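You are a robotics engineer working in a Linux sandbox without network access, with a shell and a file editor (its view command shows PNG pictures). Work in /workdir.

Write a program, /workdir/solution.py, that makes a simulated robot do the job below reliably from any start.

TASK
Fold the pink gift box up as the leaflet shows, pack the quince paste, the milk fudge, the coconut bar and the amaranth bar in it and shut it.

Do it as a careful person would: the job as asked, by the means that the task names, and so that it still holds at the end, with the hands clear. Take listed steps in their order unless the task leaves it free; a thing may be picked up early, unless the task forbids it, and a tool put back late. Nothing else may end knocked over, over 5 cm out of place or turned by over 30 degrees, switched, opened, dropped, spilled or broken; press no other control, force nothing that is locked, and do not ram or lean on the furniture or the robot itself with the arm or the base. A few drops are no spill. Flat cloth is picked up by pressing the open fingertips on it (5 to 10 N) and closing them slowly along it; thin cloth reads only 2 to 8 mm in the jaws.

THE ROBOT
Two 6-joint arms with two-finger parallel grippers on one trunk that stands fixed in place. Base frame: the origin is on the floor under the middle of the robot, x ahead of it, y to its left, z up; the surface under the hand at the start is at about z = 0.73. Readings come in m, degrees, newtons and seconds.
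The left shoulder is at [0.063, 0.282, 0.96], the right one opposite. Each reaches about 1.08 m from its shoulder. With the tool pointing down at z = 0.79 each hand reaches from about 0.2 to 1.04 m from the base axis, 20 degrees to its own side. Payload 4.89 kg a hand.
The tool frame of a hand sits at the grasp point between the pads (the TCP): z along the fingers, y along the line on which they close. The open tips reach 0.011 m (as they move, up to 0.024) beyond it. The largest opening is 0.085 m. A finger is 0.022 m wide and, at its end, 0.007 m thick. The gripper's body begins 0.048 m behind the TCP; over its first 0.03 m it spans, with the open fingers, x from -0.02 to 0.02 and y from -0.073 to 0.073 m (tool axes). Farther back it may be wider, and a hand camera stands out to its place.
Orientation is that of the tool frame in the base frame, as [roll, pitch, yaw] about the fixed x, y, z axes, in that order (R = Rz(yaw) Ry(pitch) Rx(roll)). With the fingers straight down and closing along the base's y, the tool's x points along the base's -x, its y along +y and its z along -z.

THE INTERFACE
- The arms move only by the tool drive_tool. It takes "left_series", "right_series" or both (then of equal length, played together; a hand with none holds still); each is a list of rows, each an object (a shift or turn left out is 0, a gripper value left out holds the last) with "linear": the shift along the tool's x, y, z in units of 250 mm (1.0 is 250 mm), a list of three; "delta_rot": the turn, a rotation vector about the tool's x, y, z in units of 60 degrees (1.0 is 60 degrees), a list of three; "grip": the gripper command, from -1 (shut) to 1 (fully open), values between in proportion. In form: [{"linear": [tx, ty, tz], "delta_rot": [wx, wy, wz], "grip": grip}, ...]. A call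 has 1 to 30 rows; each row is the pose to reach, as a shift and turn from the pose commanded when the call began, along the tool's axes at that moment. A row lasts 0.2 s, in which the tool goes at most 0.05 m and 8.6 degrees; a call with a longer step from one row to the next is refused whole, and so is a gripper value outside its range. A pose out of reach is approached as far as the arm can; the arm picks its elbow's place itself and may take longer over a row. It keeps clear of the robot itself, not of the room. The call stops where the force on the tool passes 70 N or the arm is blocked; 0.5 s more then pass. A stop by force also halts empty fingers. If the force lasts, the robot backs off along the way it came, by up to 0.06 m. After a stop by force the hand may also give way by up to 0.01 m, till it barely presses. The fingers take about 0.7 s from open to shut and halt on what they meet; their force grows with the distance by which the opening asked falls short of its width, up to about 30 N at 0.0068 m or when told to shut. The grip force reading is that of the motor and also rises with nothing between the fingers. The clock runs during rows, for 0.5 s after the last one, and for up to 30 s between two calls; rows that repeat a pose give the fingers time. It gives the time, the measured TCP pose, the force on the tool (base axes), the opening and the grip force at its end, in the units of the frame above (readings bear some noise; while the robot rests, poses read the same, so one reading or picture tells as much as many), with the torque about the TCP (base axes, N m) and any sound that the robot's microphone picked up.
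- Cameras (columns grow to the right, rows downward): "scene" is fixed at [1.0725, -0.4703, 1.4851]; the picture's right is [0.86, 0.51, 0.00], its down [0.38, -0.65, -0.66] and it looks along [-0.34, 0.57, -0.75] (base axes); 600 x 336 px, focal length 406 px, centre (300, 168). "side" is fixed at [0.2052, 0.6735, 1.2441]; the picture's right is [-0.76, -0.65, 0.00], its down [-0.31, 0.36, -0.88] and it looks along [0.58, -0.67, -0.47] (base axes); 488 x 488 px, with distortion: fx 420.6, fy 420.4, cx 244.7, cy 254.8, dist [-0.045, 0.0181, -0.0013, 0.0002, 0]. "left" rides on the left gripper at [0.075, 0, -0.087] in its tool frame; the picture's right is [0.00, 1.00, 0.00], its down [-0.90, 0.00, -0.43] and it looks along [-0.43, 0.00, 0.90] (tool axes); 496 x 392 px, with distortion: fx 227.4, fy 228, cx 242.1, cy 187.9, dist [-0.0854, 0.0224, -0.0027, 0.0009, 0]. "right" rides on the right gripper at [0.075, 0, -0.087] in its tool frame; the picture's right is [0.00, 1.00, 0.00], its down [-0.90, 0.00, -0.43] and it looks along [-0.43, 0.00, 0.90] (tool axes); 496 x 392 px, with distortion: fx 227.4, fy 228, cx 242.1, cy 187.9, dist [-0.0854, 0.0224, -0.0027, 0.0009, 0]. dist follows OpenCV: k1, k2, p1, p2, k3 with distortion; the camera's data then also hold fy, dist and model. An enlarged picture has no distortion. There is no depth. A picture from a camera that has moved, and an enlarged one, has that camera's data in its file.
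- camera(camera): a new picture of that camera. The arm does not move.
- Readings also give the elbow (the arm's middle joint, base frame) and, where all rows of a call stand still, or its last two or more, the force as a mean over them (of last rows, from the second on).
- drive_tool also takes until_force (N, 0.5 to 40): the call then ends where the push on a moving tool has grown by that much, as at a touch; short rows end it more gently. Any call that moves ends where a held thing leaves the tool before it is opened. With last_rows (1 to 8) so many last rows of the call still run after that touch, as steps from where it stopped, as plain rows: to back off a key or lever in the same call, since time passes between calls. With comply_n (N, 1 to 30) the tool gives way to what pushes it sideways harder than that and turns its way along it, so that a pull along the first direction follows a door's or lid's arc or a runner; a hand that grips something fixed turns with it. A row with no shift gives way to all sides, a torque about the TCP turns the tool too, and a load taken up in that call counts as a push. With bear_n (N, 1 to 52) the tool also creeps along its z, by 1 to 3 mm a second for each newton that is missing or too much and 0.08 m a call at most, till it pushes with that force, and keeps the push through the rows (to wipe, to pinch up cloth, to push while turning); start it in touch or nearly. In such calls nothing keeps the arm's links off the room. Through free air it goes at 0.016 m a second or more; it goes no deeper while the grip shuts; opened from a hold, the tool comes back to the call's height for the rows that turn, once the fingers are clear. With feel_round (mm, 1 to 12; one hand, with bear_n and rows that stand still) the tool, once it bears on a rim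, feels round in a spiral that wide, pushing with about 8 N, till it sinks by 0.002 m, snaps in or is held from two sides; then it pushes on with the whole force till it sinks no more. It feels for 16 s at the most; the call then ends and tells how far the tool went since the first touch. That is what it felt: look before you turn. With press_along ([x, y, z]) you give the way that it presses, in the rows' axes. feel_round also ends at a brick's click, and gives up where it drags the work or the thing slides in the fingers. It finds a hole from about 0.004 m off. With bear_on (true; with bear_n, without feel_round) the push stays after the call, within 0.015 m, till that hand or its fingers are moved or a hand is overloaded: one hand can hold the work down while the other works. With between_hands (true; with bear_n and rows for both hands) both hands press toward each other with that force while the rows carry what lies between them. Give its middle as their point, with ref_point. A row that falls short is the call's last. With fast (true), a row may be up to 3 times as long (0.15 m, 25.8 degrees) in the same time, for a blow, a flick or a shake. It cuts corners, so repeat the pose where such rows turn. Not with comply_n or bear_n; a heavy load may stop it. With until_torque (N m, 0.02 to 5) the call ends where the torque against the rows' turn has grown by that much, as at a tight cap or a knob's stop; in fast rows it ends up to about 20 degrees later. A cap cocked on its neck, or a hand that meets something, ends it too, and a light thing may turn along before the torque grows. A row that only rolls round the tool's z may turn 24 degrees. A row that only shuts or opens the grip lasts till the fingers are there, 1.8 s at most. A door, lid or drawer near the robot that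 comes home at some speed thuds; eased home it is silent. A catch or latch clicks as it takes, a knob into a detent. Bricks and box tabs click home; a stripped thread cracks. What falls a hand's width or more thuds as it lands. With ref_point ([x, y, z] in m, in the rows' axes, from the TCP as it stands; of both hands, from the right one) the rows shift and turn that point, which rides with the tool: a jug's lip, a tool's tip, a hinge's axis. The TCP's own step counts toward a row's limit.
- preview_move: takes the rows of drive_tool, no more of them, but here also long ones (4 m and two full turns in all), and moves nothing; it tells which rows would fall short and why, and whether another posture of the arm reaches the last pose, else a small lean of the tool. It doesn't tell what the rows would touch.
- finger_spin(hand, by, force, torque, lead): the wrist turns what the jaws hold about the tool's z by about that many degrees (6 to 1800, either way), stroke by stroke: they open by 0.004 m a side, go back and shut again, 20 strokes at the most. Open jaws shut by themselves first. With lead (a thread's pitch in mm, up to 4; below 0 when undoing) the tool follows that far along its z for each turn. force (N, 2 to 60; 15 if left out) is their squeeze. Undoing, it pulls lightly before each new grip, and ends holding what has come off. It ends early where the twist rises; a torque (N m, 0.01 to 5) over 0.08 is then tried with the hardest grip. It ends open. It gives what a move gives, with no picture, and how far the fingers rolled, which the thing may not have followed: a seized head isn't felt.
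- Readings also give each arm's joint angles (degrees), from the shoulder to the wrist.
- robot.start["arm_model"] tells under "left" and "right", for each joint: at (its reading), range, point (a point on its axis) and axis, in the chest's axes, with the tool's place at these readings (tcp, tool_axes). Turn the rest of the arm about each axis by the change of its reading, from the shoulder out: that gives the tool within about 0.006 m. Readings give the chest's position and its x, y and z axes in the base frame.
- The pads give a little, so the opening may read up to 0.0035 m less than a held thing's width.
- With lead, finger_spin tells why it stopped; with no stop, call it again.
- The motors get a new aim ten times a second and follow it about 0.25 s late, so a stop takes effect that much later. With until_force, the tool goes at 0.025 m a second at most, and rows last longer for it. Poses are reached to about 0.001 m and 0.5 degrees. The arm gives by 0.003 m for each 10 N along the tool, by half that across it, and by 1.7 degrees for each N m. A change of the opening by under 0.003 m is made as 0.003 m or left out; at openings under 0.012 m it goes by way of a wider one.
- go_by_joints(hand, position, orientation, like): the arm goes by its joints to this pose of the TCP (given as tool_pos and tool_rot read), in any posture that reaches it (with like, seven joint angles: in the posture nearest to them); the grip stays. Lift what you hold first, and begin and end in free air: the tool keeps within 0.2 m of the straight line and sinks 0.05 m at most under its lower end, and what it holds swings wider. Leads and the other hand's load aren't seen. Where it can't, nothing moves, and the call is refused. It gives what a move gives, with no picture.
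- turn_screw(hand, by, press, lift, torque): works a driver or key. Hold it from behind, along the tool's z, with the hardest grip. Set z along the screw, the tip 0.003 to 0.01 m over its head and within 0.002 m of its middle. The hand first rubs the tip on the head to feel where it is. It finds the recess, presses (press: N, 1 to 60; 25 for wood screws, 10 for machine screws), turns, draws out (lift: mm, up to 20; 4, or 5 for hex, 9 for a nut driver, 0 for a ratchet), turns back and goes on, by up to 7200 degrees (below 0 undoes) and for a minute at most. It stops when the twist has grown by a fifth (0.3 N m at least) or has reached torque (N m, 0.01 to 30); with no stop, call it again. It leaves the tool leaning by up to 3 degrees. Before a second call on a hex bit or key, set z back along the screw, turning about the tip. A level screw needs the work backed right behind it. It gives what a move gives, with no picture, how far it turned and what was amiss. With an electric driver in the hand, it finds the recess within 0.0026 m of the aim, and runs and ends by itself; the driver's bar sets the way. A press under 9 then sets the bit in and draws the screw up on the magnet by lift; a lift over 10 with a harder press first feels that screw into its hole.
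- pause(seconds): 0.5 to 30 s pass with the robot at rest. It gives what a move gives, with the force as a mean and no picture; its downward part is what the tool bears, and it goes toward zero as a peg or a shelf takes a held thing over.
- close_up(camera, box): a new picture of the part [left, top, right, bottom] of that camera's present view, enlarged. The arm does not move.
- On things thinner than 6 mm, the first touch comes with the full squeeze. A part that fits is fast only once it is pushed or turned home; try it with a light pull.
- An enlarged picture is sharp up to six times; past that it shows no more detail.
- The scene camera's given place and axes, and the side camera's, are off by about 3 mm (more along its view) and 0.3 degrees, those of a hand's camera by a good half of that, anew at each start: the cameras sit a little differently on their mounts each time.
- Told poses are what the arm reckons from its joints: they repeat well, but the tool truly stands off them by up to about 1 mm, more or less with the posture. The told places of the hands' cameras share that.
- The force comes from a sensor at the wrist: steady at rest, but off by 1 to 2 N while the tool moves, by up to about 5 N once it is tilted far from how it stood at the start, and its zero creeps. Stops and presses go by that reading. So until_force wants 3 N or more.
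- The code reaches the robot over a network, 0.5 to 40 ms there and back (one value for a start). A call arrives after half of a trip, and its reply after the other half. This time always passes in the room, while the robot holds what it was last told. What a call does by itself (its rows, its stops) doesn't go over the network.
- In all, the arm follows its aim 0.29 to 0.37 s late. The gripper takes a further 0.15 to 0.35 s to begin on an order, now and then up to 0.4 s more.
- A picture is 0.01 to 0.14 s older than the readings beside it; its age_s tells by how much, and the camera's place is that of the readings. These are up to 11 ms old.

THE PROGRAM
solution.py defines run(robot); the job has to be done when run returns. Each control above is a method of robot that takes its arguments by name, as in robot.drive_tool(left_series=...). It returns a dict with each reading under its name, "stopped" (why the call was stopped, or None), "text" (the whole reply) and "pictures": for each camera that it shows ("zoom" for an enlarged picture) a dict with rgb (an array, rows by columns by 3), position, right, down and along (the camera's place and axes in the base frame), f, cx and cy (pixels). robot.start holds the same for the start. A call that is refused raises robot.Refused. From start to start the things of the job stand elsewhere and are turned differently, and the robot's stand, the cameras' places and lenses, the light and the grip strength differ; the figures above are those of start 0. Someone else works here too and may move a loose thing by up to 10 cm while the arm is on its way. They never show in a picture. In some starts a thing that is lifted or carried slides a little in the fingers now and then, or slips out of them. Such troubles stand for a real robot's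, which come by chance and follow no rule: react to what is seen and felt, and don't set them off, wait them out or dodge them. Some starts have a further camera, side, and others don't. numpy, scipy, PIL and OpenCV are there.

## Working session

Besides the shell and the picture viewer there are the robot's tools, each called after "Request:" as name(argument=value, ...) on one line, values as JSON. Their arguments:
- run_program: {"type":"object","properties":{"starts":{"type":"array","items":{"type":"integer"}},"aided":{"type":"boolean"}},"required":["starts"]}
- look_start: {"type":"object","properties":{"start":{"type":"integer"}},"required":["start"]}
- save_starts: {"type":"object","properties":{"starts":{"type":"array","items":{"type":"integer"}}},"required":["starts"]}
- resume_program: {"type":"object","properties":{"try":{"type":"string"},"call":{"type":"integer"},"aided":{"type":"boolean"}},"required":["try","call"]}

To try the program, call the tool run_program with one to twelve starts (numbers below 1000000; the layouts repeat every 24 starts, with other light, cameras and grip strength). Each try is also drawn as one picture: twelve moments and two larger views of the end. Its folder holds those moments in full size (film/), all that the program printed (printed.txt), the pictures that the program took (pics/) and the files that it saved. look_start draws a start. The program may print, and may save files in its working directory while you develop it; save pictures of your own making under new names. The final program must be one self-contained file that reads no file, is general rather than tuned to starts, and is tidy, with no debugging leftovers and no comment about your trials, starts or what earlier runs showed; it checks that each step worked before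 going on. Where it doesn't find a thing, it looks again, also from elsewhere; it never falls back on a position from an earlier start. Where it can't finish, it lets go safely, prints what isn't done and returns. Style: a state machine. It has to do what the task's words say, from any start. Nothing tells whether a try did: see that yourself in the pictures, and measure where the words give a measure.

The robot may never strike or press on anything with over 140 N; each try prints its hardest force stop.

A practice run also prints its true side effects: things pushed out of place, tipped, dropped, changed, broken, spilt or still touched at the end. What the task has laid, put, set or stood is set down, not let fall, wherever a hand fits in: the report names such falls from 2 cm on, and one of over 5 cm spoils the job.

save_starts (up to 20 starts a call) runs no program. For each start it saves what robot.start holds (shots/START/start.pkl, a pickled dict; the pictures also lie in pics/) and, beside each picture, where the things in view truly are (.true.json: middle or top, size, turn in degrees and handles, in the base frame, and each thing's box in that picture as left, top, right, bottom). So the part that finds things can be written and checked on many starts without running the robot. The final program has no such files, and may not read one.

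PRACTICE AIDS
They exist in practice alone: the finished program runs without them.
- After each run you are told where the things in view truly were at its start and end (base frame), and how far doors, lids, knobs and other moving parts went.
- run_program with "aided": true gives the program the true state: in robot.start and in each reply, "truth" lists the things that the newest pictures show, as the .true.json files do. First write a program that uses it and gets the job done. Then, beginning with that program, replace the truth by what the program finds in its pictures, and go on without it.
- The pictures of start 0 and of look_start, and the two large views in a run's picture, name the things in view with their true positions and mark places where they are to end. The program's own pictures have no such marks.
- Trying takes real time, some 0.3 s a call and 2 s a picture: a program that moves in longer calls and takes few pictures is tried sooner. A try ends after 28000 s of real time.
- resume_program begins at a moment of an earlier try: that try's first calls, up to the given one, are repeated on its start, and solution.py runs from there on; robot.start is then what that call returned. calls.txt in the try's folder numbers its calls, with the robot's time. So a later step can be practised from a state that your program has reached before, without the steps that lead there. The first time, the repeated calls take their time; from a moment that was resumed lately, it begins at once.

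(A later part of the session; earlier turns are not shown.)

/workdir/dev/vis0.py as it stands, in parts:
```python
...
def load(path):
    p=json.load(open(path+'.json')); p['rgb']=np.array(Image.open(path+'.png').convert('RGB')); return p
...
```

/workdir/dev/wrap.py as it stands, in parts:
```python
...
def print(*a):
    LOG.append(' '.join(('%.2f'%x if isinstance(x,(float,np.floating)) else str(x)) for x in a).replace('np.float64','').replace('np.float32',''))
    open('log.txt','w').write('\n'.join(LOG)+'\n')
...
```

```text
truly, parts that move: pink gift box left inner wall turns from 90 (shut) to 0 (open) degrees: 0 at the start, 0 to 105.3 on the way, 88.2 at the end; pink gift box left wall top turns from 90 (shut) to 0 (open) degrees: 0 at the start, -0.1 to 102.9 on the way, 92 at the end; pink gift box right front ear turns from 90 (shut) to 0 (open) degrees: -0 at the start, -35.6 to 158.1 on the way, 89.5 at the end; pink gift box left back ear turns from 90 (shut) to 0 (open) degrees: 0 at the start, -27.7 to 148.8 on the way, 89.5 at the end; pink gift box left outer wall turns from 90 (shut) to 0 (open) degrees: -0 at the start, -0 to 90.5 on the way, 89.5 at the end; pink gift box left lid wing turns from 90 (shut) to 0 (open) degrees: 0 at the start, 0 to 143.8 on the way, 87.7 at the end; pink gift box right inner wall turns from 90 (shut) to 0 (open) degrees: 0 at the start, 0 to 107.7 on the way, 89.7 at the end; pink gift box right wall top turns from 90 (shut) to 0 (open) degrees: 0 at the start, -0.1 to 97.6 on the way, 89.5 at the end

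start 22: the program ran to its end; ended at 605 s after 365 calls; force stops 0; side effects: none; picture: runs/070_start22/film.png
truly, at the start (base frame, m): pink gift box middle [0.771, -0.097, 0.731], turned -99.0 degrees; quince paste middle [0.939, 0.091, 0.739], turned -11.0 degrees; pink gift box inside top [0.775, -0.098, 0.732], turned -99.0 degrees; milk fudge middle [0.936, -0.335, 0.739], turned -94.0 degrees; coconut bar middle [0.845, -0.317, 0.739], turned -23.0 degrees; amaranth bar middle [0.752, 0.155, 0.739], turned -65.0 degrees; brass wing nut middle [0.84, 0.347, 0.83], turned -90.0 degrees; pink gift box left front ear middle [0.71, 0.02, 0.731], turned to -0.0 degrees (shut 90.0, open 0.0); mill bridge middle [0.84, 0.411, 0.819], turned -90.0 degrees; pink gift box right inner wall middle [0.745, -0.263, 0.731], turned to 0.0 degrees (shut 90.0, open 0.0); pink gift box left inner wall middle [0.797, 0.069, 0.731], turned to 0.0 degrees (shut 90.0, open 0.0); pink gift box left wall top middle [0.793, 0.042, 0.731], turned to 0.0 degrees (shut 90.0, open 0.0); pink gift box right wall top middle [0.749, -0.236, 0.731], turned to 0.0 degrees (shut 90.0, open 0.0); pink gift box left outer wall middle [0.788, 0.014, 0.731], turned to -0.0 degrees (shut 90.0, open 0.0); brass wing nut middle [0.84, 0.475, 0.83], turned -90.0 degrees; pink gift box right outer wall middle [0.753, -0.208, 0.731], turned to -0.0 degrees (shut 90.0, open 0.0)
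truly, at the end (base frame, m): pink gift box middle [0.683, 0.0, 0.731], turned -91.0 degrees; quince paste middle [0.705, 0.039, 0.741], turned 88.0 degrees; pink gift box inside top [0.687, 0.0, 0.732], turned -91.0 degrees; milk fudge middle [0.704, -0.038, 0.741], turned -91.0 degrees; coconut bar middle [0.664, -0.041, 0.741], turned -92.0 degrees; amaranth bar middle [0.665, 0.036, 0.741], turned -92.0 degrees; pink gift box right wall top middle [0.683, -0.084, 0.783], turned to 90.6 degrees (shut 90.0, open 0.0); pink gift box left wall top middle [0.684, 0.084, 0.783], turned to 90.9 degrees (shut 90.0, open 0.0); pink gift box right back ear middle [0.712, -0.084, 0.755], turned to 89.5 degrees (shut 90.0, open 0.0); pink gift box right outer wall middle [0.682, -0.086, 0.757], turned to 89.5 degrees (shut 90.0, open 0.0); pink gift box right lid wing middle [0.681, -0.078, 0.763], turned to 87.8 degrees (shut 90.0, open 0.0); pink gift box right inner wall middle [0.683, -0.081, 0.757], turned to 89.5 degrees (shut 90.0, open 0.0); pink gift box left lid wing middle [0.682, 0.078, 0.763], turned to 87.7 degrees (shut 90.0, open 0.0); pink gift box left outer wall middle [0.684, 0.086, 0.757], turned to 89.5 degrees (shut 90.0, open 0.0); pink gift box right front ear middle [0.652, -0.083, 0.756], turned to 89.5 degrees (shut 90.0, open 0.0); pink gift box left inner wall middle [0.684, 0.081, 0.757], turned to 89.3 degrees (shut 90.0, open 0.0)
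truly, parts that move: pink gift box left front ear turns from 90 (shut) to 0 (open) degrees: -0 at the start, -31.1 to 159.7 on the way, 89.5 at the end; pink gift box right inner wall turns from 90 (shut) to 0 (open) degrees: 0 at the start, 0 to 107.7 on the way, 89.5 at the end; pink gift box left inner wall turns from 90 (shut) to 0 (open) degrees: 0 at the start, 0 to 107.6 on the way, 89.3 at the end; pink gift box left wall top turns from 90 (shut) to 0 (open) degrees: 0 at the start, -0.1 to 102.3 on the way, 90.9 at the end; pink gift box right wall top turns from 90 (shut) to 0 (open) degrees: 0 at the start, -0.1 to 102.1 on the way, 90.6 at the end; pink gift box left outer wall turns from 90 (shut) to 0 (open) degrees: -0 at the start, -0 to 90.5 on the way, 89.5 at the end; pink gift box right outer wall turns from 90 (shut) to 0 (open) degrees: -0 at the start, -0 to 90.5 on the way, 89.5 at the end; pink gift box right back ear turns from 90 (shut) to 0 (open) degrees: 0 at the start, -27.7 to 153 on the way, 89.5 at the end

start 23: the program ran to its end; ended at 659 s after 403 calls; force stops 0; side effects: none; picture: runs/070_start23/film.png
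truly, at the start (base frame, m): pink gift box middle [0.79, -0.079, 0.731], turned -50.0 degrees; quince paste middle [0.711, 0.154, 0.739], turned 104.0 degrees; pink gift box inside top [0.793, -0.076, 0.732], turned -50.0 degrees; milk fudge middle [0.933, -0.307, 0.739], turned 137.0 degrees; coconut bar middle [0.852, -0.345, 0.739], turned -117.0 degrees; amaranth bar middle [0.91, 0.106, 0.741], turned 7.0 degrees; pink gift box left inner wall middle [0.683, 0.051, 0.731], turned to 0.0 degrees (shut 90.0, open 0.0); pink gift box left wall top middle [0.7, 0.029, 0.731], turned to 0.0 degrees (shut 90.0, open 0.0); pink gift box left front ear middle [0.662, -0.046, 0.731], turned to -0.0 degrees (shut 90.0, open 0.0); pink gift box left outer wall middle [0.718, 0.008, 0.731], turned to 0.0 degrees (shut 90.0, open 0.0); brass wing nut middle [0.79, 0.297, 0.83], turned -90.0 degrees; pink gift box left back ear middle [0.782, 0.053, 0.731], turned to 0.0 degrees (shut 90.0, open 0.0); mill bridge middle [0.79, 0.361, 0.819], turned -90.0 degrees; pink gift box right front ear middle [0.797, -0.211, 0.731], turned to -0.0 degrees (shut 90.0, open 0.0); pink gift box front wall middle [0.729, -0.129, 0.731], turned to -0.0 degrees (shut 90.0, open 0.0); pink gift box left lid wing middle [0.851, 0.097, 0.731], turned to 0.0 degrees (shut 90.0, open 0.0)
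truly, at the end (base frame, m): pink gift box middle [0.636, -0.116, 0.731], turned -91.0 degrees; quince paste middle [0.657, -0.076, 0.741], turned 89.0 degrees; pink gift box inside top [0.64, -0.116, 0.732], turned -91.0 degrees; milk fudge middle [0.658, -0.153, 0.741], turned 89.0 degrees; coconut bar middle [0.618, -0.157, 0.741], turned -92.0 degrees; amaranth bar middle [0.62, -0.08, 0.741], turned 88.0 degrees; pink gift box right wall top middle [0.634, -0.2, 0.783], turned to 90.6 degrees (shut 90.0, open 0.0); pink gift box left wall top middle [0.637, -0.032, 0.783], turned to 90.3 degrees (shut 90.0, open 0.0); pink gift box right back ear middle [0.664, -0.2, 0.755], turned to 89.5 degrees (shut 90.0, open 0.0); pink gift box right outer wall middle [0.634, -0.202, 0.757], turned to 89.5 degrees (shut 90.0, open 0.0); pink gift box right lid wing middle [0.633, -0.194, 0.762], turned to 87.9 degrees (shut 90.0, open 0.0); pink gift box right inner wall middle [0.634, -0.197, 0.757], turned to 89.4 degrees (shut 90.0, open 0.0); pink gift box left outer wall middle [0.637, -0.03, 0.757], turned to 89.5 degrees (shut 90.0, open 0.0); pink gift box left lid wing middle [0.636, -0.038, 0.762], turned to 88.8 degrees (shut 90.0, open 0.0); pink gift box left inner wall middle [0.637, -0.035, 0.757], turned to 88.9 degrees (shut 90.0, open 0.0); pink gift box right front ear middle [0.604, -0.199, 0.756], turned to 89.5 degrees (shut 90.0, open 0.0)
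truly, parts that move: pink gift box left inner wall turns from 90 (shut) to 0 (open) degrees: 0 at the start, 0 to 104 on the way, 88.9 at the end; pink gift box left wall top turns from 90 (shut) to 0 (open) degrees: 0 at the start, -0.1 to 103 on the way, 90.3 at the end; pink gift box left front ear turns from 90 (shut) to 0 (open) degrees: -0 at the start, -27.9 to 161.2 on the way, 89.5 at the end; pink gift box left outer wall turns from 90 (shut) to 0 (open) degrees: 0 at the start, 0 to 90.5 on the way, 89.5 at the end; pink gift box left back ear turns from 90 (shut) to 0 (open) degrees: 0 at the start, -27.7 to 147.3 on the way, 89.5 at the end; pink gift box right front ear turns from 90 (shut) to 0 (open) degrees: -0 at the start, -27.9 to 158.7 on the way, 89.5 at the end; pink gift box front wall turns from 90 (shut) to 0 (open) degrees: -0 at the start, -0 to 150.2 on the way, 89.1 at the end; pink gift box left lid wing turns from 90 (shut) to 0 (open) degrees: 0 at the start, 0 to 145.3 on the way, 88.8 at the end

start 30: the program ran to its end; ended at 573 s after 344 calls; force stops 0; side effects: none; picture: runs/070_start30/film.png
truly, at the start (base frame, m): pink gift box middle [0.755, 0.004, 0.731], turned -50.0 degrees; quince paste middle [0.638, 0.294, 0.739], turned 103.0 degrees; pink gift box inside top [0.759, 0.007, 0.732], turned -50.0 degrees; milk fudge middle [0.842, -0.253, 0.739], turned -48.0 degrees; coconut bar middle [0.652, -0.302, 0.739], turned 71.0 degrees; amaranth bar middle [0.723, 0.294, 0.739], turned 87.0 degrees; brass wing nut middle [0.79, 0.397, 0.83], turned -90.0 degrees; mill bridge middle [0.79, 0.461, 0.819], turned -90.0 degrees; brass wing nut middle [0.79, 0.525, 0.83], turned -90.0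 degrees; new grinding disc middle [0.87, 0.321, 0.742], turned -90.0 degrees; pink gift box left lid wing middle [0.817, 0.18, 0.731], turned to 0.0 degrees (shut 90.0, open 0.0); pink gift box left back ear middle [0.747, 0.136, 0.731], turned to 0.0 degrees (shut 90.0, open 0.0); pink gift box left inner wall middle [0.648, 0.133, 0.731], turned to 0.0 degrees (shut 90.0, open 0.0); red scrap tray middle [0.79, 0.636, 0.741], turned -90.0 degrees; pink gift box left wall top middle [0.666, 0.112, 0.731], turned to 0.0 degrees (shut 90.0, open 0.0); pink gift box right front ear middle [0.764, -0.128, 0.731], turned to -0.0 degrees (shut 90.0, open 0.0)
truly, at the end (base frame, m): pink gift box middle [0.633, -0.02, 0.731], turned -90.0 degrees; quince paste middle [0.651, 0.022, 0.741], turned 90.0 degrees; pink gift box inside top [0.637, -0.02, 0.732], turned -90.0 degrees; milk fudge middle [0.654, -0.055, 0.741], turned -90.0 degrees; coconut bar middle [0.611, -0.061, 0.741], turned 89.0 degrees; amaranth bar middle [0.612, 0.016, 0.741], turned 90.0 degrees; pink gift box right wall top middle [0.633, -0.104, 0.783], turned to 90.6 degrees (shut 90.0, open 0.0); pink gift box left wall top middle [0.633, 0.063, 0.783], turned to 88.3 degrees (shut 90.0, open 0.0); pink gift box right back ear middle [0.662, -0.104, 0.755], turned to 89.5 degrees (shut 90.0, open 0.0); pink gift box right outer wall middle [0.633, -0.106, 0.757], turned to 89.5 degrees (shut 90.0, open 0.0); pink gift box right lid wing middle [0.631, -0.099, 0.764], turned to 87.8 degrees (shut 90.0, open 0.0); pink gift box right inner wall middle [0.633, -0.102, 0.757], turned to 89.5 degrees (shut 90.0, open 0.0); pink gift box left lid wing middle [0.631, 0.058, 0.764], turned to 88.7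 degrees (shut 90.0, open 0.0); pink gift box left outer wall middle [0.633, 0.066, 0.757], turned to 89.5 degrees (shut 90.0, open 0.0); pink gift box right front ear middle [0.602, -0.104, 0.756], turned to 89.5 degrees (shut 90.0, open 0.0); pink gift box left inner wall middle [0.633, 0.061, 0.758], turned to 90.9 degrees (shut 90.0, open 0.0)
truly, parts that move: pink gift box left lid wing turns from 90 (shut) to 0 (open) degrees: 0 at the start, 0 to 142.5 on the way, 88.7 at the end; pink gift box left back ear turns from 90 (shut) to 0 (open) degrees: 0 at the start, -28.6 to 149.8 on the way, 89.5 at the end; pink gift box left inner wall turns from 90 (shut) to 0 (open) degrees: 0 at the start, 0 to 107.8 on the way, 90.9 at the end; pink gift box left wall top turns from 90 (shut) to 0 (open) degrees: 0 at the start, -0.1 to 102.7 on the way, 88.3 at the end; pink gift box right front ear turns from 90 (shut) to 0 (open) degrees: -0 at the start, -32 to 161.8 on the way, 89.5 at the end; pink gift box right outer wall turns from 90 (shut) to 0 (open) degrees: -0 at the start, -0 to 90.5 on the way, 89.5 at the end; pink gift box front wall turns from 90 (shut) to 0 (open) degrees: 0 at the start, 0 to 151 on the way, 89.1 at the end; pink gift box right wall top turns from 90 (shut) to 0 (open) degrees: 0 at the start, -0.1 to 102.6 on the way, 90.6 at the end

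start 31: the program ran to its end; ended at 630 s after 388 calls; force stops 0; side effects: none; picture: runs/070_start31/film.png
truly, at the start (base frame, m): pink gift box middle [0.775, -0.052, 0.731], turned -98.0 degrees; quince paste middle [0.608, 0.176, 0.739], turned 96.0 degrees; pink gift box inside top [0.779, -0.052, 0.732], turned -98.0 degrees; milk fudge middle [0.85, -0.25, 0.739], turned -138.0 degrees; coconut bar middle [0.983, -0.207, 0.739], turned 64.0 degrees; amaranth bar middle [0.685, 0.267, 0.739], turned 85.0 degrees; brass wing nut middle [0.79, 0.397, 0.83], turned -90.0 degrees; mill bridge middle [0.79, 0.461, 0.819], turned -90.0 degrees; pink gift box right inner wall middle [0.751, -0.218, 0.731], turned to 0.0 degrees (shut 90.0, open 0.0); brass wing nut middle [0.79, 0.525, 0.83], turned -90.0 degrees; pink gift box right wall top middle [0.755, -0.191, 0.731], turned to 0.0 degrees (shut 90.0, open 0.0); pink gift box right front ear middle [0.683, -0.146, 0.731], turned to -0.0 degrees (shut 90.0, open 0.0); pink gift box right outer wall middle [0.759, -0.163, 0.731], turned to -0.0 degrees (shut 90.0, open 0.0); new grinding disc middle [0.87, 0.321, 0.742], turned -90.0 degrees; pink gift box right back ear middle [0.837, -0.169, 0.731], turned to 0.0 degrees (shut 90.0, open 0.0); pink gift box left inner wall middle [0.8, 0.114, 0.731], turned to 0.0 degrees (shut 90.0, open 0.0)
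truly, at the end (base frame, m): pink gift box middle [0.635, -0.022, 0.731], turned -90.0 degrees; quince paste middle [0.654, 0.018, 0.741], turned 89.0 degrees; pink gift box inside top [0.639, -0.022, 0.732], turned -90.0 degrees; milk fudge middle [0.654, -0.058, 0.741], turned -91.0 degrees; coconut bar middle [0.613, -0.063, 0.741], turned 89.0 degrees; amaranth bar middle [0.615, 0.015, 0.741], turned 89.0 degrees; pink gift box right wall top middle [0.635, -0.106, 0.783], turned to 89.8 degrees (shut 90.0, open 0.0); pink gift box left wall top middle [0.635, 0.062, 0.783], turned to 89.1 degrees (shut 90.0, open 0.0); pink gift box right back ear middle [0.664, -0.106, 0.755], turned to 89.5 degrees (shut 90.0, open 0.0); pink gift box right outer wall middle [0.634, -0.108, 0.757], turned to 89.5 degrees (shut 90.0, open 0.0); pink gift box right lid wing middle [0.633, -0.1, 0.764], turned to 88.6 degrees (shut 90.0, open 0.0); pink gift box right inner wall middle [0.635, -0.103, 0.758], turned to 89.5 degrees (shut 90.0, open 0.0); pink gift box left lid wing middle [0.633, 0.056, 0.764], turned to 88.7 degrees (shut 90.0, open 0.0); pink gift box right front ear middle [0.604, -0.106, 0.756], turned to 89.5 degrees (shut 90.0, open 0.0); pink gift box left outer wall middle [0.635, 0.064, 0.757], turned to 89.5 degrees (shut 90.0, open 0.0); pink gift box left inner wall middle [0.635, 0.059, 0.758], turned to 90.1 degrees (shut 90.0, open 0.0)
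truly, parts that move: pink gift box right inner wall turns from 90 (shut) to 0 (open) degrees: 0 at the start, 0 to 107.7 on the way, 89.5 at the end; pink gift box right wall top turns from 90 (shut) to 0 (open) degrees: 0 at the start, -0.1 to 101.7 on the way, 89.8 at the end; pink gift box right front ear turns from 90 (shut) to 0 (open) degrees: -0 at the start, -32.5 to 159.6 on the way, 89.5 at the end; pink gift box right outer wall turns from 90 (shut) to 0 (open) degrees: -0 at the start, -0 to 90.5 on the way, 89.5 at the end; pink gift box right back ear turns from 90 (shut) to 0 (open) degrees: 0 at the start, -31.2 to 152.2 on the way, 89.5 at the end; pink gift box left inner wall turns from 90 (shut) to 0 (open) degrees: 0 at the start, 0 to 108.1 on the way, 90.1 at the end; pink gift box left outer wall turns from 90 (shut) to 0 (open) degrees: -0 at the start, -0 to 90.4 on the way, 89.5 at the end; pink gift box left wall top turns from 90 (shut) to 0 (open) degrees: 0 at the start, -0.1 to 102.8 on the way, 89.1 at the end

start 32: the program ran to its end; ended at 635 s after 387 calls; force stops 0; side effects: none; picture: runs/070_start32/film.png
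truly, at the start (base frame, m): pink gift box middle [0.771, -0.033, 0.731], turned -111.0 degrees; quince paste middle [0.697, 0.208, 0.739], turned 113.0 degrees; pink gift box inside top [0.775, -0.035, 0.732], turned -111.0 degrees; milk fudge middle [0.896, -0.246, 0.739], turned -10.0 degrees; coconut bar middle [0.75, -0.302, 0.739], turned 3.0 degrees; amaranth bar middle [1.004, 0.172, 0.739], turned 73.0 degrees; pink gift box left front ear middle [0.737, 0.094, 0.731], turned to -0.0 degrees (shut 90.0, open 0.0); pink gift box right inner wall middle [0.71, -0.19, 0.731], turned to 0.0 degrees (shut 90.0, open 0.0); pink gift box right front ear middle [0.66, -0.105, 0.731], turned to -0.0 degrees (shut 90.0, open 0.0); pink gift box right wall top middle [0.72, -0.164, 0.731], turned to 0.0 degrees (shut 90.0, open 0.0); pink gift box front wall middle [0.697, -0.005, 0.731], turned to 0.0 degrees (shut 90.0, open 0.0); pink gift box right outer wall middle [0.731, -0.138, 0.731], turned to -0.0 degrees (shut 90.0, open 0.0); brass wing nut middle [0.84, 0.347, 0.83], turned -90.0 degrees; pink gift box left wall top middle [0.821, 0.098, 0.731], turned to 0.0 degrees (shut 90.0, open 0.0); pink gift box left outer wall middle [0.811, 0.071, 0.731], turned to -0.0 degrees (shut 90.0, open 0.0); pink gift box left inner wall middle [0.832, 0.124, 0.731], turned to 0.0 degrees (shut 90.0, open 0.0)
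truly, at the end (base frame, m): pink gift box middle [0.685, -0.081, 0.731], turned -91.0 degrees; quince paste middle [0.705, -0.041, 0.741], turned 88.0 degrees; pink gift box inside top [0.689, -0.081, 0.732], turned -91.0 degrees; milk fudge middle [0.707, -0.118, 0.741], turned -91.0 degrees; coconut bar middle [0.664, -0.121, 0.741], turned 87.0 degrees; amaranth bar middle [0.667, -0.044, 0.741], turned 88.0 degrees; pink gift box right wall top middle [0.684, -0.165, 0.783], turned to 90.9 degrees (shut 90.0, open 0.0); pink gift box left wall top middle [0.686, 0.002, 0.783], turned to 89.7 degrees (shut 90.0, open 0.0); pink gift box right back ear middle [0.713, -0.165, 0.755], turned to 89.5 degrees (shut 90.0, open 0.0); pink gift box right outer wall middle [0.684, -0.167, 0.757], turned to 89.5 degrees (shut 90.0, open 0.0); pink gift box right lid wing middle [0.682, -0.16, 0.763], turned to 87.9 degrees (shut 90.0, open 0.0); pink gift box right inner wall middle [0.684, -0.163, 0.757], turned to 89.2 degrees (shut 90.0, open 0.0); pink gift box left outer wall middle [0.686, 0.005, 0.757], turned to 89.5 degrees (shut 90.0, open 0.0); pink gift box left lid wing middle [0.685, -0.003, 0.763], turned to 88.7 degrees (shut 90.0, open 0.0); pink gift box right front ear middle [0.653, -0.165, 0.756], turned to 89.5 degrees (shut 90.0, open 0.0); pink gift box left inner wall middle [0.686, 0.0, 0.758], turned to 89.6 degrees (shut 90.0, open 0.0)
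truly, parts that move: pink gift box left front ear turns from 90 (shut) to 0 (open) degrees: -0 at the start, -34 to 160.2 on the way, 89.5 at the end; pink gift box right inner wall turns from 90 (shut) to 0 (open) degrees: 0 at the start, 0 to 107.7 on the way, 89.2 at the end; pink gift box right front ear turns from 90 (shut) to 0 (open) degrees: -0 at the start, -34 to 159.9 on the way, 89.5 at the end; pink gift box right wall top turns from 90 (shut) to 0 (open) degrees: 0 at the start, -0.1 to 102.1 on the way, 90.9 at the end; pink gift box front wall turns from 90 (shut) to 0 (open) degrees: 0 at the start, 0 to 151.5 on the way, 89.2 at the end; pink gift box right outer wall turns from 90 (shut) to 0 (open) degrees: -0 at the start, -0 to 90.5 on the way, 89.5 at the end; pink gift box left wall top turns from 90 (shut) to 0 (open) degrees: 0 at the start, 0 to 102.9 on the way, 89.7 at the end; pink gift box left outer wall turns from 90 (shut) to 0 (open) degrees: -0 at the start, -0 to 90.5 on the way, 89.5 at the end

start 33: the program ran to its end; ended at 738 s after 469 calls; force stops 0; side effects: none; picture: runs/070_start33/film.png
truly, at the start (base frame, m): pink gift box middle [0.826, -0.011, 0.731], turned 96.0 degrees; quince paste middle [0.624, 0.314, 0.739], turned 10.0 degrees; pink gift box inside top [0.822, -0.012, 0.732], turned 96.0 degrees; milk fudge middle [0.802, -0.267, 0.739], turned 130.0 degrees; coconut bar middle [0.626, -0.275, 0.739], turned -68.0 degrees; amaranth bar middle [0.679, 0.181, 0.739], turned -30.0 degrees; brass wing nut middle [0.74, 0.397, 0.83], turned -90.0 degrees; mill bridge middle [0.74, 0.461, 0.819], turned -90.0 degrees; pink gift box right lid wing middle [0.657, 0.067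, 0.731], turned to 0.0 degrees (shut 90.0, open 0.0); pink gift box right back ear middle [0.737, 0.086, 0.731], turned to 0.0 degrees (shut 90.0, open 0.0); pink gift box left lid wing middle [0.678, -0.125, 0.731], turned to 0.0 degrees (shut 90.0, open 0.0); new grinding disc middle [0.82, 0.321, 0.742], turned -90.0 degrees; pink gift box right inner wall middle [0.808, 0.156, 0.731], turned to 0.0 degrees (shut 90.0, open 0.0); brass wing nut middle [0.74, 0.525, 0.83], turned -90.0 degrees; pink gift box right wall top middle [0.811, 0.128, 0.731], turned to 0.0 degrees (shut 90.0, open 0.0); pink gift box tuck flap middle [0.595, -0.037, 0.731], turned to -0.0 degrees (shut 90.0, open 0.0)
truly, at the end (base frame, m): pink gift box middle [0.588, -0.021, 0.731], turned -90.0 degrees; quince paste middle [0.608, 0.02, 0.741], turned 89.0 degrees; pink gift box inside top [0.592, -0.021, 0.732], turned -90.0 degrees; milk fudge middle [0.608, -0.056, 0.741], turned 91.0 degrees; coconut bar middle [0.568, -0.06, 0.741], turned -91.0 degrees; amaranth bar middle [0.569, 0.016, 0.741], turned -90.0 degrees; pink gift box right wall top middle [0.589, -0.105, 0.783], turned to 90.7 degrees (shut 90.0, open 0.0); pink gift box left wall top middle [0.588, 0.062, 0.783], turned to 89.2 degrees (shut 90.0, open 0.0); pink gift box right back ear middle [0.619, -0.105, 0.755], turned to 89.5 degrees (shut 90.0, open 0.0); pink gift box right outer wall middle [0.589, -0.107, 0.757], turned to 89.5 degrees (shut 90.0, open 0.0); pink gift box right lid wing middle [0.588, -0.1, 0.763], turned to 87.8 degrees (shut 90.0, open 0.0); pink gift box right inner wall middle [0.589, -0.103, 0.757], turned to 89.4 degrees (shut 90.0, open 0.0); pink gift box left outer wall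 middle [0.588, 0.065, 0.757], turned to 89.5 degrees (shut 90.0, open 0.0); pink gift box left lid wing middle [0.587, 0.057, 0.763], turned to 88.2 degrees (shut 90.0, open 0.0); pink gift box right front ear middle [0.558, -0.105, 0.756], turned to 89.5 degrees (shut 90.0, open 0.0); pink gift box left inner wall middle [0.588, 0.06, 0.758], turned to 90.6 degrees (shut 90.0, open 0.0)
truly, parts that move: pink gift box right lid wing turns from 90 (shut) to 0 (open) degrees: 0 at the start, 0 to 145.5 on the way, 87.8 at the end; pink gift box right back ear turns from 90 (shut) to 0 (open) degrees: 0 at the start, -28.3 to 151.5 on the way, 89.5 at the end; pink gift box left lid wing turns from 90 (shut) to 0 (open) degrees: 0 at the start, 0 to 143.8 on the way, 88.2 at the end; pink gift box right inner wall turns from 90 (shut) to 0 (open) degrees: 0 at the start, 0 to 107.8 on the way, 89.4 at the end; pink gift box right wall top turns from 90 (shut) to 0 (open) degrees: 0 at the start, -0.1 to 101.9 on the way, 90.7 at the end; pink gift box tuck flap turns from 90 (shut) to 0 (open) degrees: -0 at the start, -0 to 106.8 on the way, 89.5 at the end; pink gift box left back ear turns from 90 (shut) to 0 (open) degrees: 0 at the start, -28.3 to 149.8 on the way, 89.5 at the end; pink gift box right outer wall turns from 90 (shut) to 0 (open) degrees: -0 at the start, -0 to 90.5 on the way, 89.5 at the end

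start 34: the program ran to its end; ended at 617 s after 365 calls; force stops 0; side effects: none; picture: runs/070_start34/film.png
truly, at the start (base frame, m): pink gift box middle [0.688, -0.106, 0.731], turned -84.0 degrees; quince paste middle [0.919, 0.088, 0.739], turned 30.0 degrees; pink gift box inside top [0.692, -0.105, 0.732], turned -84.0 degrees; milk fudge middle [0.74, -0.383, 0.739], turned 2.0 degrees; coconut bar middle [0.881, -0.323, 0.739], turned 100.0 degrees; amaranth bar middle [0.748, 0.147, 0.739], turned -9.0 degrees; pink gift box right inner wall middle [0.706, -0.273, 0.731], turned to 0.0 degrees (shut 90.0, open 0.0); pink gift box left front ear middle [0.6, -0.007, 0.731], turned to -0.0 degrees (shut 90.0, open 0.0); pink gift box left inner wall middle [0.671, 0.062, 0.731], turned to 0.0 degrees (shut 90.0, open 0.0); pink gift box right wall top middle [0.703, -0.245, 0.731], turned to 0.0 degrees (shut 90.0, open 0.0); pink gift box right front ear middle [0.622, -0.22, 0.731], turned to -0.0 degrees (shut 90.0, open 0.0); pink gift box left wall top middle [0.674, 0.034, 0.731], turned to 0.0 degrees (shut 90.0, open 0.0); pink gift box right outer wall middle [0.7, -0.217, 0.731], turned to -0.0 degrees (shut 90.0, open 0.0); pink gift box left outer wall middle [0.677, 0.006, 0.731], turned to -0.0 degrees (shut 90.0, open 0.0); brass wing nut middle [0.79, 0.297, 0.83], turned -90.0 degrees; pink gift box right back ear middle [0.777, -0.204, 0.731], turned to 0.0 degrees (shut 90.0, open 0.0)
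truly, at the end (base frame, m): pink gift box middle [0.633, -0.103, 0.731], turned -89.0 degrees; quince paste middle [0.651, -0.061, 0.741], turned 91.0 degrees; pink gift box inside top [0.637, -0.103, 0.732], turned -89.0 degrees; milk fudge middle [0.652, -0.137, 0.741], turned -89.0 degrees; coconut bar middle [0.61, -0.144, 0.741], turned 89.0 degrees; amaranth bar middle [0.611, -0.066, 0.741], turned -89.0 degrees; pink gift box right wall top middle [0.634, -0.187, 0.783], turned to 90.4 degrees (shut 90.0, open 0.0); pink gift box left wall top middle [0.632, -0.019, 0.783], turned to 90.0 degrees (shut 90.0, open 0.0); pink gift box right back ear middle [0.664, -0.186, 0.755], turned to 89.5 degrees (shut 90.0, open 0.0); pink gift box right outer wall middle [0.634, -0.189, 0.757], turned to 89.5 degrees (shut 90.0, open 0.0); pink gift box right lid wing middle [0.632, -0.181, 0.764], turned to 87.8 degrees (shut 90.0, open 0.0); pink gift box right inner wall middle [0.634, -0.184, 0.757], turned to 89.7 degrees (shut 90.0, open 0.0); pink gift box right front ear middle [0.603, -0.187, 0.756], turned to 89.5 degrees (shut 90.0, open 0.0); pink gift box left lid wing middle [0.63, -0.025, 0.764], turned to 88.0 degrees (shut 90.0, open 0.0); pink gift box left outer wall middle [0.632, -0.017, 0.757], turned to 89.5 degrees (shut 90.0, open 0.0); pink gift box left inner wall middle [0.632, -0.022, 0.757], turned to 90.0 degrees (shut 90.0, open 0.0)
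truly, parts that move: pink gift box right inner wall turns from 90 (shut) to 0 (open) degrees: 0 at the start, 0 to 105.2 on the way, 89.7 at the end; pink gift box left front ear turns from 90 (shut) to 0 (open) degrees: -0 at the start, -40.3 to 158.5 on the way, 89.5 at the end; pink gift box left inner wall turns from 90 (shut) to 0 (open) degrees: 0 at the start, 0 to 106.9 on the way, 90 at the end; pink gift box right wall top turns from 90 (shut) to 0 (open) degrees: 0 at the start, -0.1 to 102.4 on the way, 90.4 at the end; pink gift box right front ear turns from 90 (shut) to 0 (open) degrees: -0 at the start, -40.3 to 160.8 on the way, 89.5 at the end; pink gift box left wall top turns from 90 (shut) to 0 (open) degrees: 0 at the start, -0.1 to 102.8 on the way, 90 at the end; pink gift box right outer wall turns from 90 (shut) to 0 (open) degrees: -0 at the start, -0 to 90.5 on the way, 89.5 at the end; pink gift box left outer wall turns from 90 (shut) to 0 (open) degrees: -0 at the start, -0 to 90.5 on the way, 89.5 at the end
```

```bash
cd /workdir && dev/lg.sh 070; grep -h 'LID' runs/070_start*/log.txt; grep -h 'pick.* mil' runs/070_start*/log.txt | cut -c1-60; ls runs/070_start13 runs/070_start13/film; cat dev/mont.py
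```

```text
== start13: 4 parks, 2 drags, [595s #362] end
   pick 52 qui l 58 6 w=82.4 F=0.0 ([0.619, 0.192, 0.739], 151.0) None
PARK: the quince paste is not where it was
#52 RECOVER 67s 726,-32,-67.8 e(-0,0,-0)
== start15: 2 parks, 3 drags, [652s #390] end
   pick 288 coc r 58 6 w=82.5 F=0.0 ([0.915, -0.411, 0.739], -90.0) None
PACK: the coconut bar is not where it was
#288 RECOVER 476s 684,-87,-92.0 e(-0,-1,2)
== start20: 1 parks, 3 drags, [603s #371] end
   pick 221 qui l 58 20 w=82.5 F=0.0 ([0.739, 0.277, 0.739], -162.0) None
PACK: the quince paste is not where it was
#221 RECOVER 369s 634,-20,-89.5 e(-1,1,-1)
   ! 245 pick_up/close_on_sweet row 5 (left hand): the held thing left the tool l:z0.756 w53.6 F1.2
   pick 247 qui l 58 20 w=53.2 F=0.6 ([0.739, 0.277, 0.739], -162.0) [ 1. -1.]
== start22: 2 parks, 3 drags, [604s #365] end
== start23: 4 parks, 3 drags, [659s #403] end
   pick 51 qui l 58 6 w=54.1 F=1.2 ([0.711, 0.154, 0.739], 104.0) [ 0. -3.]
   ! 386 flap/set_flap  the left forearm leant on something, up to 10 N
   ! 388 flap/set_flap  the left forearm leant on something, up to 12 N
== start30: 1 parks, 3 drags, [573s #344] end
   pick 244 mil r 58 20 w=54.0 F=14.4 ([0.908, -0.257, 0.739], -85.0) [-0. -1.]
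   pick 267 coc r 58 6 w=57.9 F=15.7 ([0.652, -0.302, 0.739], 71.0) [ 1. -1.]
   pick 290 ama l 58 6 w=54.3 F=15.3 ([0.723, 0.294, 0.739], 87.0) [0. 0.]
== start31: 3 parks, 3 drags, [630s #388] end
   ! 31 park/set_down row 2 (left hand): the held thing left the tool l:z0.758 w54.1 F1.0
   pick 265 qui l 58 20 w=54.1 F=1.1 ([0.607, 0.27, 0.739], 90.0) [-1. -1.]
== start32: 3 parks, 3 drags, [635s #387] end
== start33: 5 parks, 7 drags, [738s #469] end
   pick 75 ama l 58 6 w=82.3 F=0.0 ([0.603, 0.178, 0.739], -30.0) None
PARK: the amaranth bar is not where it was
#75 RECOVER 98s 827,-11,96.3 e(-0,1,-0)
#438 WINGS 688s 588,-21,-89.6 e(0,-4,-0) rw=99/85
== start34: 3 parks, 2 drags, [617s #365] end
   pick 51 qui l 34 18 w=30.7 F=1.1 ([0.919, 0.088, 0.739], 30.0) [-0. -1.]
#219 SLIDE 377s 634,-21,-90.3 e(-0,2,0)
#352 LID 595s 633,-21,-90.2 e(-0,-1,1) l=90/? f=90/?
#221 SLIDE 397s 684,-87,-92.0 e(-0,-1,2)
#380 LID 652s 683,-87,-90.4 e(2,-2,-1) l=90/? f=90/?
#200 SLIDE 351s 634,-20,-89.5 e(-1,1,-1)
#361 LID 603s 635,-20,-89.7 e(-1,-1,-0) l=90/? f=90/?
#222 SLIDE 384s 683,-1,-91.4 e(-1,-0,1)
#355 LID 604s 682,-1,-90.8 e(-1,1,-0) l=90/? f=90/?
#260 SLIDE 439s 637,-116,-91.1 e(-0,0,1)
#393 LID 659s 636,-116,-90.7 e(0,-0,-0) l=90/? f=90/?
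#201 SLIDE 356s 634,-20,-89.7 e(0,1,-0)
#334 LID 573s 634,-20,-89.8 e(0,-1,-0) l=90/? f=90/?
#245 SLIDE 414s 634,-21,-90.4 e(1,2,0)
#378 LID 630s 634,-21,-90.3 e(1,1,0) l=90/? f=90/?
#244 SLIDE 418s 685,-80,-90.7 e(1,0,1)
#377 LID 635s 685,-80,-90.5 e(1,0,-1) l=90/? f=90/?
#326 SLIDE 523s 587,-21,-89.8 e(1,-0,-0)
#459 LID 738s 588,-21,-89.6 e(0,0,-0) l=90/? f=90/?
#222 SLIDE 393s 634,-100,-89.8 e(1,2,-0)
#355 LID 617s 634,-100,-89.7 e(3,-1,1) l=90/? f=90/?
   pick 262 mil r 58 20 w=54.0 F=8.6 ([0.743, -0.29, 0.739],
   pick 264 mil r 58 20 w=54.1 F=8.2 ([0.823, -0.366, 0.739]
   pick 271 mil r 58 20 w=54.0 F=9.2 ([0.715, -0.289, 0.739]
   pick 265 mil r 58 20 w=54.0 F=10.6 ([0.936, -0.335, 0.739
   pick 74 mil r 34 6 w=32.0 F=8.6 ([0.933, -0.307, 0.739], 
   pick 303 mil r 58 20 w=54.5 F=9.7 ([0.92, -0.337, 0.739],
   pick 28 mil r 34 6 w=31.5 F=10.7 ([0.842, -0.253, 0.739],
   pick 244 mil r 58 20 w=54.0 F=14.4 ([0.908, -0.257, 0.739
   pick 75 mil r 58 6 w=55.2 F=9.2 ([0.85, -0.25, 0.739], -1
   pick 288 mil r 58 20 w=55.2 F=7.8 ([0.848, -0.301, 0.739]
   pick 51 mil r 58 6 w=54.3 F=10.5 ([0.896, -0.246, 0.739],
   pick 287 mil r 58 20 w=54.3 F=9.8 ([0.949, -0.342, 0.739]
   pick 51 mil r 34 6 w=32.0 F=6.4 ([0.802, -0.267, 0.739], 
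   pick 369 mil r 58 20 w=54.7 F=7.7 ([0.867, -0.258, 0.739]
   pick 265 mil r 58 20 w=54.5 F=7.5 ([0.74, -0.383, 0.739],
runs/070_start13:
calls.txt
film
film.png
log.txt
looks.json
pics
printed.txt
solution.py
state_107.b64
state_120.b64
state_138.b64
state_147.b64
state_15.b64
state_163.b64
state_179.b64
state_187.b64
state_2.b64
state_201.b64
state_219.b64
state_226.b64
state_249.b64
state_272.b64
state_295.b64
state_322.b64
state_33.b64
state_331.b64
state_342.b64
state_352.b64
state_38.b64
state_52.b64
state_54.b64
state_59.b64
state_77.b64
state_82.b64
state_92.b64
state_97.b64

runs/070_start13/film:
00_0s.png
01_26s.png
02_52s.png
03_84s.png
04_110s.png
05_142s.png
06_186s.png
07_237s.png
08_300s.png
09_393s.png
10_485s.png
11_595s.png
import sys,glob
from PIL import Image, ImageDraw
def mont(files,out,cols=3,scale=1.0):
    ims=[Image.open(f).convert('RGB') for f in files]
    w=max(i.width for i in ims); h=max(i.height for i in ims)
    rows=(len(ims)+cols-1)//cols
    W=Image.new('RGB',(w*cols,h*rows))
    for k,(im,f) in enumerate(zip(ims,files)):
        ImageDraw.Draw(im).text((3,3),f.split('/')[-1],fill=(255,255,0))
        W.paste(im,((k%cols)*w,(k//cols)*h))
    if scale!=1: W=W.resize((int(W.width*scale),int(W.height*scale)),Image.LANCZOS)
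    W.save(out)
if __name__=='__main__':
    mont(sys.argv[3:],'/workdir/tmp/a.png',int(sys.argv[1]),float(sys.argv[2]))
```

View /workdir/runs/070_start33/film.png

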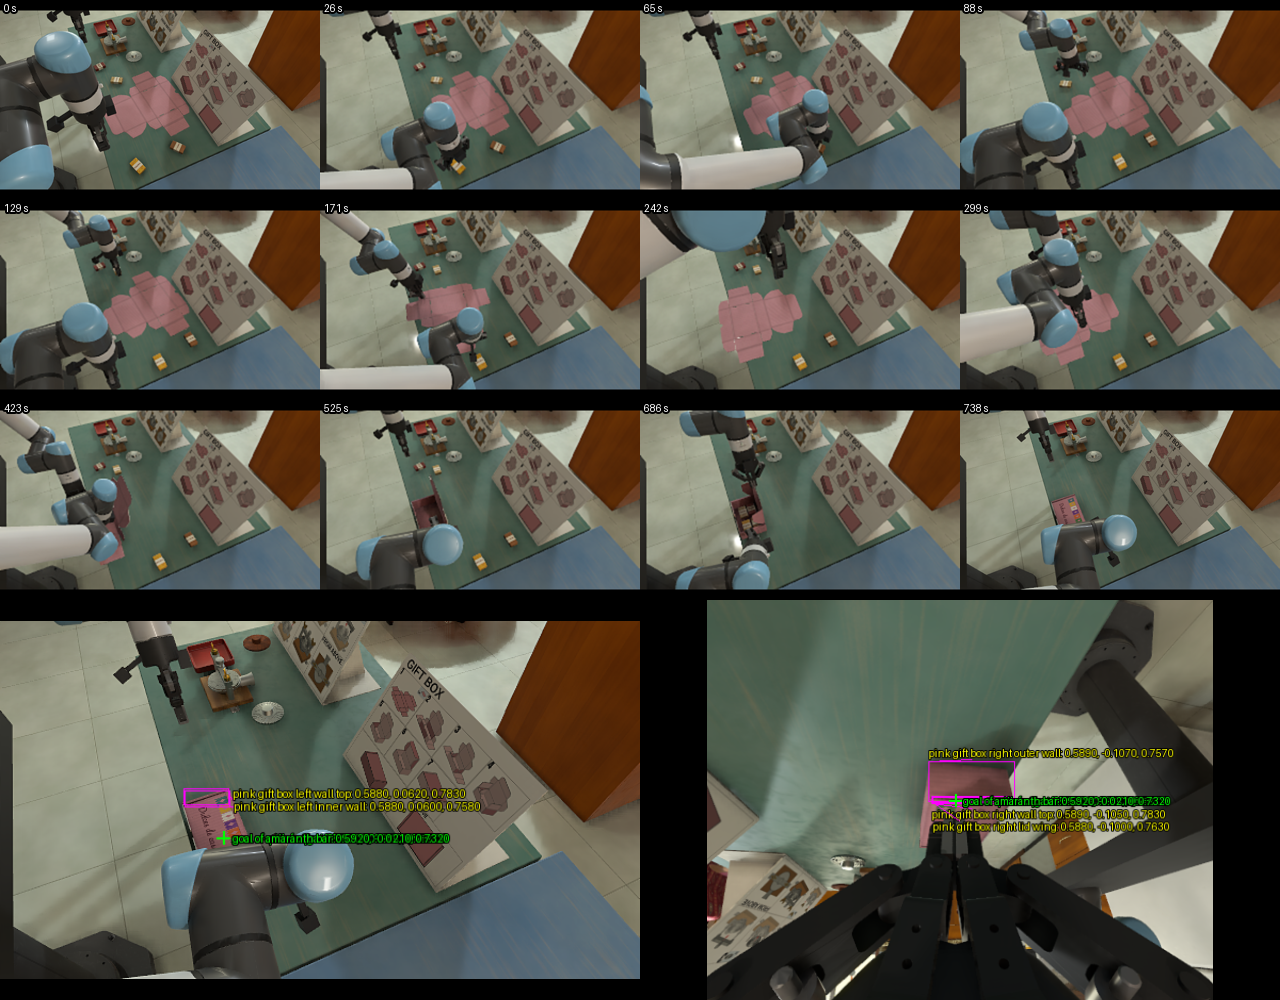

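```bash
cd /workdir && grep -l 'leant' runs/*/log.txt runs/*/printed.txt 2>/dev/null; grep -h 'leant' runs/*/log.txt | cut -c1-150 | sed 's/! [0-9]*/!/' | sort | uniq -c | sort -rn | head -20; grep -n -B3 -A6 leant runs/070_start23/log.txt; sed -n 380,392p runs/070_start23/calls.txt | cut -c1-300; ls runs/070_start23/film
```

```text
runs/038_start7/log.txt
runs/070_start23/log.txt
      1 [322.1] flap | l t=[-15.2  65.7  31.7] e=[-0.5 -0.3  0.1] F=[ 1.2 -0.8  0.8] | r t=[-20.8  40.1 157.3] e=[0. 0. 0.] F=[-3.9 -1.9 -1.1] w=1.9/16.8 box 
      1    ! flap/set_flap  the left forearm leant on something, up to 12 N
      1    ! flap/set_flap  the left forearm leant on something, up to 10 N
43-#363 WINGS 581s 636,-116,-90.7 e(-1,-2,-0) lw=93/84
44-   pinch_flap w=2.1 F=36.5
45-#372 WINGS 608s 636,-116,-90.7 e(-1,-1,-0) rw=93/84
46:   ! 386 flap/set_flap  the left forearm leant on something, up to 10 N
47:   ! 388 flap/set_flap  the left forearm leant on something, up to 12 N
48-#383 FLAP 634s 636,-116,-90.7 e(0,-0,-0) l=0/-1 f=56/?
49-#393 LID 659s 636,-116,-90.7 e(0,-0,-0) l=90/? f=90/?
50-[659s #403] end
380 606.0 s drive_tool
381 607.0 s drive_tool
382 608.0 s pause
383 608.0 s close_up
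384 613.5 s drive_tool
385 614.6 s drive_tool
386 618.6 s drive_tool
387 624.1 s pause
388 626.0 s drive_tool
389 628.1 s drive_tool
390 629.1 s drive_tool
391 633.2 s drive_tool
392 634.2 s pause
00_0s.png
01_25s.png
02_65s.png
03_88s.png
04_116s.png
05_148s.png
06_216s.png
07_269s.png
08_337s.png
09_422s.png
10_580s.png
11_659s.png
```

```bash
cd /workdir && grep -h leant runs/038_start7/log.txt | cut -c1-600; cp solution.py tmp/keep.py; cat > solution.py <<'P'
def run(robot):
    print(robot.start['text'])
    for c in ('scene','side','left','right'):
        try: robot.camera(camera=c)
        except robot.Refused as e: print(e)
P
```

```text
[322.1] flap | l t=[-15.2  65.7  31.7] e=[-0.5 -0.3  0.1] F=[ 1.2 -0.8  0.8] | r t=[-20.8  40.1 157.3] e=[0. 0. 0.] F=[-3.9 -1.9 -1.1] w=1.9/16.8 box 660,-26,1,-90 bw=89.7 tf=93.8 l=-0.3 rlw=82.1 rbe=89.5 rwt=91.6 riw=88.8 lbe=89.5 row=89.5 llw=83.8 stopped in row 17 (right hand): the arm was blocked; the commanded pose is now the measured one the right forearm leant on something, up to 51 N stops so far: 1
```

Request:
resume_program(try="070_start23", call=386, aided=true)

```text
start 23: the program ran to its end; ended at 619 s after 4 calls; force stops 0; side effects: sweets box back is still touched; sweets box flap is still touched; picture: runs/071_start23/film.png
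truly, at the start (base frame, m): pink gift box middle [0.79, -0.079, 0.731], turned -50.0 degrees; quince paste middle [0.711, 0.154, 0.739], turned 104.0 degrees; pink gift box inside top [0.793, -0.076, 0.732], turned -50.0 degrees; milk fudge middle [0.933, -0.307, 0.739], turned 137.0 degrees; coconut bar middle [0.852, -0.345, 0.739], turned -117.0 degrees; amaranth bar middle [0.91, 0.106, 0.741], turned 7.0 degrees; pink gift box left inner wall middle [0.683, 0.051, 0.731], turned to 0.0 degrees (shut 90.0, open 0.0); pink gift box left wall top middle [0.7, 0.029, 0.731], turned to 0.0 degrees (shut 90.0, open 0.0); pink gift box left front ear middle [0.662, -0.046, 0.731], turned to -0.0 degrees (shut 90.0, open 0.0); pink gift box left outer wall middle [0.718, 0.008, 0.731], turned to 0.0 degrees (shut 90.0, open 0.0); brass wing nut middle [0.79, 0.297, 0.83], turned -90.0 degrees; pink gift box left back ear middle [0.782, 0.053, 0.731], turned to 0.0 degrees (shut 90.0, open 0.0); mill bridge middle [0.79, 0.361, 0.819], turned -90.0 degrees; pink gift box right front ear middle [0.797, -0.211, 0.731], turned to -0.0 degrees (shut 90.0, open 0.0); pink gift box front wall middle [0.729, -0.129, 0.731], turned to -0.0 degrees (shut 90.0, open 0.0); pink gift box left lid wing middle [0.851, 0.097, 0.731], turned to 0.0 degrees (shut 90.0, open 0.0)
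truly, at the end (base frame, m): pink gift box middle [0.636, -0.115, 0.731], turned -91.0 degrees; quince paste middle [0.658, -0.075, 0.741], turned 89.0 degrees; pink gift box inside top [0.64, -0.116, 0.732], turned -91.0 degrees; milk fudge middle [0.659, -0.153, 0.741], turned 89.0 degrees; coconut bar middle [0.619, -0.157, 0.741], turned -92.0 degrees; amaranth bar middle [0.621, -0.079, 0.741], turned 88.0 degrees; pink gift box tuck flap middle [0.681, -0.116, 0.885], turned to 101.9 degrees (shut 90.0, open 0.0); pink gift box back wall middle [0.69, -0.116, 0.757], turned to 89.8 degrees (shut 90.0, open 0.0); pink gift box lid middle [0.697, -0.116, 0.835], turned to -7.6 degrees (shut 90.0, open 0.0); pink gift box left lid wing middle [0.68, -0.036, 0.839], turned to 83.7 degrees (shut 90.0, open 0.0); pink gift box right back ear middle [0.666, -0.199, 0.755], turned to 89.5 degrees (shut 90.0, open 0.0); pink gift box right lid wing middle [0.677, -0.196, 0.839], turned to 83.9 degrees (shut 90.0, open 0.0); pink gift box right wall top middle [0.635, -0.199, 0.783], turned to 90.7 degrees (shut 90.0, open 0.0); pink gift box right inner wall middle [0.635, -0.197, 0.757], turned to 89.5 degrees (shut 90.0, open 0.0); pink gift box right outer wall middle [0.635, -0.201, 0.757], turned to 89.5 degrees (shut 90.0, open 0.0); pink gift box left wall top middle [0.638, -0.032, 0.783], turned to 90.3 degrees (shut 90.0, open 0.0)
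truly, parts that move: pink gift box left inner wall turns from 90 (shut) to 0 (open) degrees: 0 at the start, 0 to 104 on the way, 88.9 at the end; pink gift box left wall top turns from 90 (shut) to 0 (open) degrees: 0 at the start, -0.1 to 103 on the way, 90.3 at the end; pink gift box left front ear turns from 90 (shut) to 0 (open) degrees: -0 at the start, -27.9 to 161.2 on the way, 89.5 at the end; pink gift box left outer wall turns from 90 (shut) to 0 (open) degrees: 0 at the start, 0 to 90.5 on the way, 89.5 at the end; pink gift box left back ear turns from 90 (shut) to 0 (open) degrees: 0 at the start, -27.7 to 147.3 on the way, 89.5 at the end; pink gift box right front ear turns from 90 (shut) to 0 (open) degrees: -0 at the start, -27.9 to 158.7 on the way, 89.5 at the end; pink gift box front wall turns from 90 (shut) to 0 (open) degrees: -0 at the start, -0 to 150.2 on the way, 89.7 at the end; pink gift box left lid wing turns from 90 (shut) to 0 (open) degrees: 0 at the start, 0 to 145.3 on the way, 83.7 at the end
time: 618.6
left_tool_pos: [0.6666, -0.0875, 0.8844]
left_tool_rot: [85.7, -0.9, 75.3]
left_ft_force: [2.6, -3.6, 1.1]
left_ft_torque: [-0.04, 0.0, 0.38]
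left_gripper_width: 0.0021
left_grip_force: 36.3
left_joint angles: [36.7, 68.5, 0.0, 84.4, 247.5, 111.9, -92.6]
left_elbow: [0.3732, 0.178, 1.1159]
right_tool_pos: [0.7137, -0.1244, 0.7771]
right_tool_rot: [-166.3, 42.1, -17.6]
right_ft_force: [1.8, 1.6, -0.3]
right_ft_torque: [-0.15, 0.07, 0.23]
right_gripper_width: 0.0
right_grip_force: 34.7
right_joint angles: [4.3, 59.0, 0.0, 56.6, 80.0, 62.4, -161.8]
right_elbow: [0.4229, -0.3861, 1.1791]
left joints allow a turn about the tool's z of: [80.0, -260.0]
the left forearm leant on something, up to 10 N
chest position: [-0.0001, -0.0, 0.9601]
chest axes: [[1.0, 0.0, 0.0003], [0.0, 1.0, 0.0], [-0.0003, 0.0, 1.0]]
```

```bash
cd /workdir && ls runs/071_start23/pics | tail -5; python3 dev/mont.py 2 1.2 $(ls runs/071_start23/pics/*.png | tail -4); python3 - <<'P'
import pickle,glob
f=sorted(glob.glob('shots/*/start.pkl'))[0]
d=pickle.load(open(f,'rb'))
for k,v in d['arm_model']['left'].items(): print(k,v)
P
```

```text
436_side.png
437_left.json
437_left.png
438_right.json
438_right.png
at [-1.42, 21.8, 0.01, 90.78, 112.58, 89.99, -1.43]
range [[-170.0, 170.0], [-95.0, 112.0], [0.0, 0.0], [2.0, 164.0], [-66.0, 273.0], [-170.0, 170.0], [-175.0, 175.0]]
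point [[0.06, 0.42, 0.0], [0.0634, 0.282, 0.0], [0.0634, 0.282, 0.0], [0.218, 0.4169, 0.3946], [0.5798, 0.4259, 0.2441], [0.583, 0.2989, 0.2441], [0.6829, 0.3013, 0.1441]]
axis [[0.0, 0.0, -1.0], [-0.0247, 0.9997, 0.0], [0.0, 0.0, 0.0], [-0.0247, 0.9997, 0.0], [0.0247, -0.9997, 0.0], [0.9997, 0.0247, 0.0], [0.0, 0.0002, 1.0]]
slides [False, False, False, False, False, False, False]
tcp [0.6829, 0.3013, 0.002]
tool_axes [[-1.0, 0.0002, 0.0], [0.0002, 1.0, -0.0002], [0.0, -0.0002, -1.0]]
```

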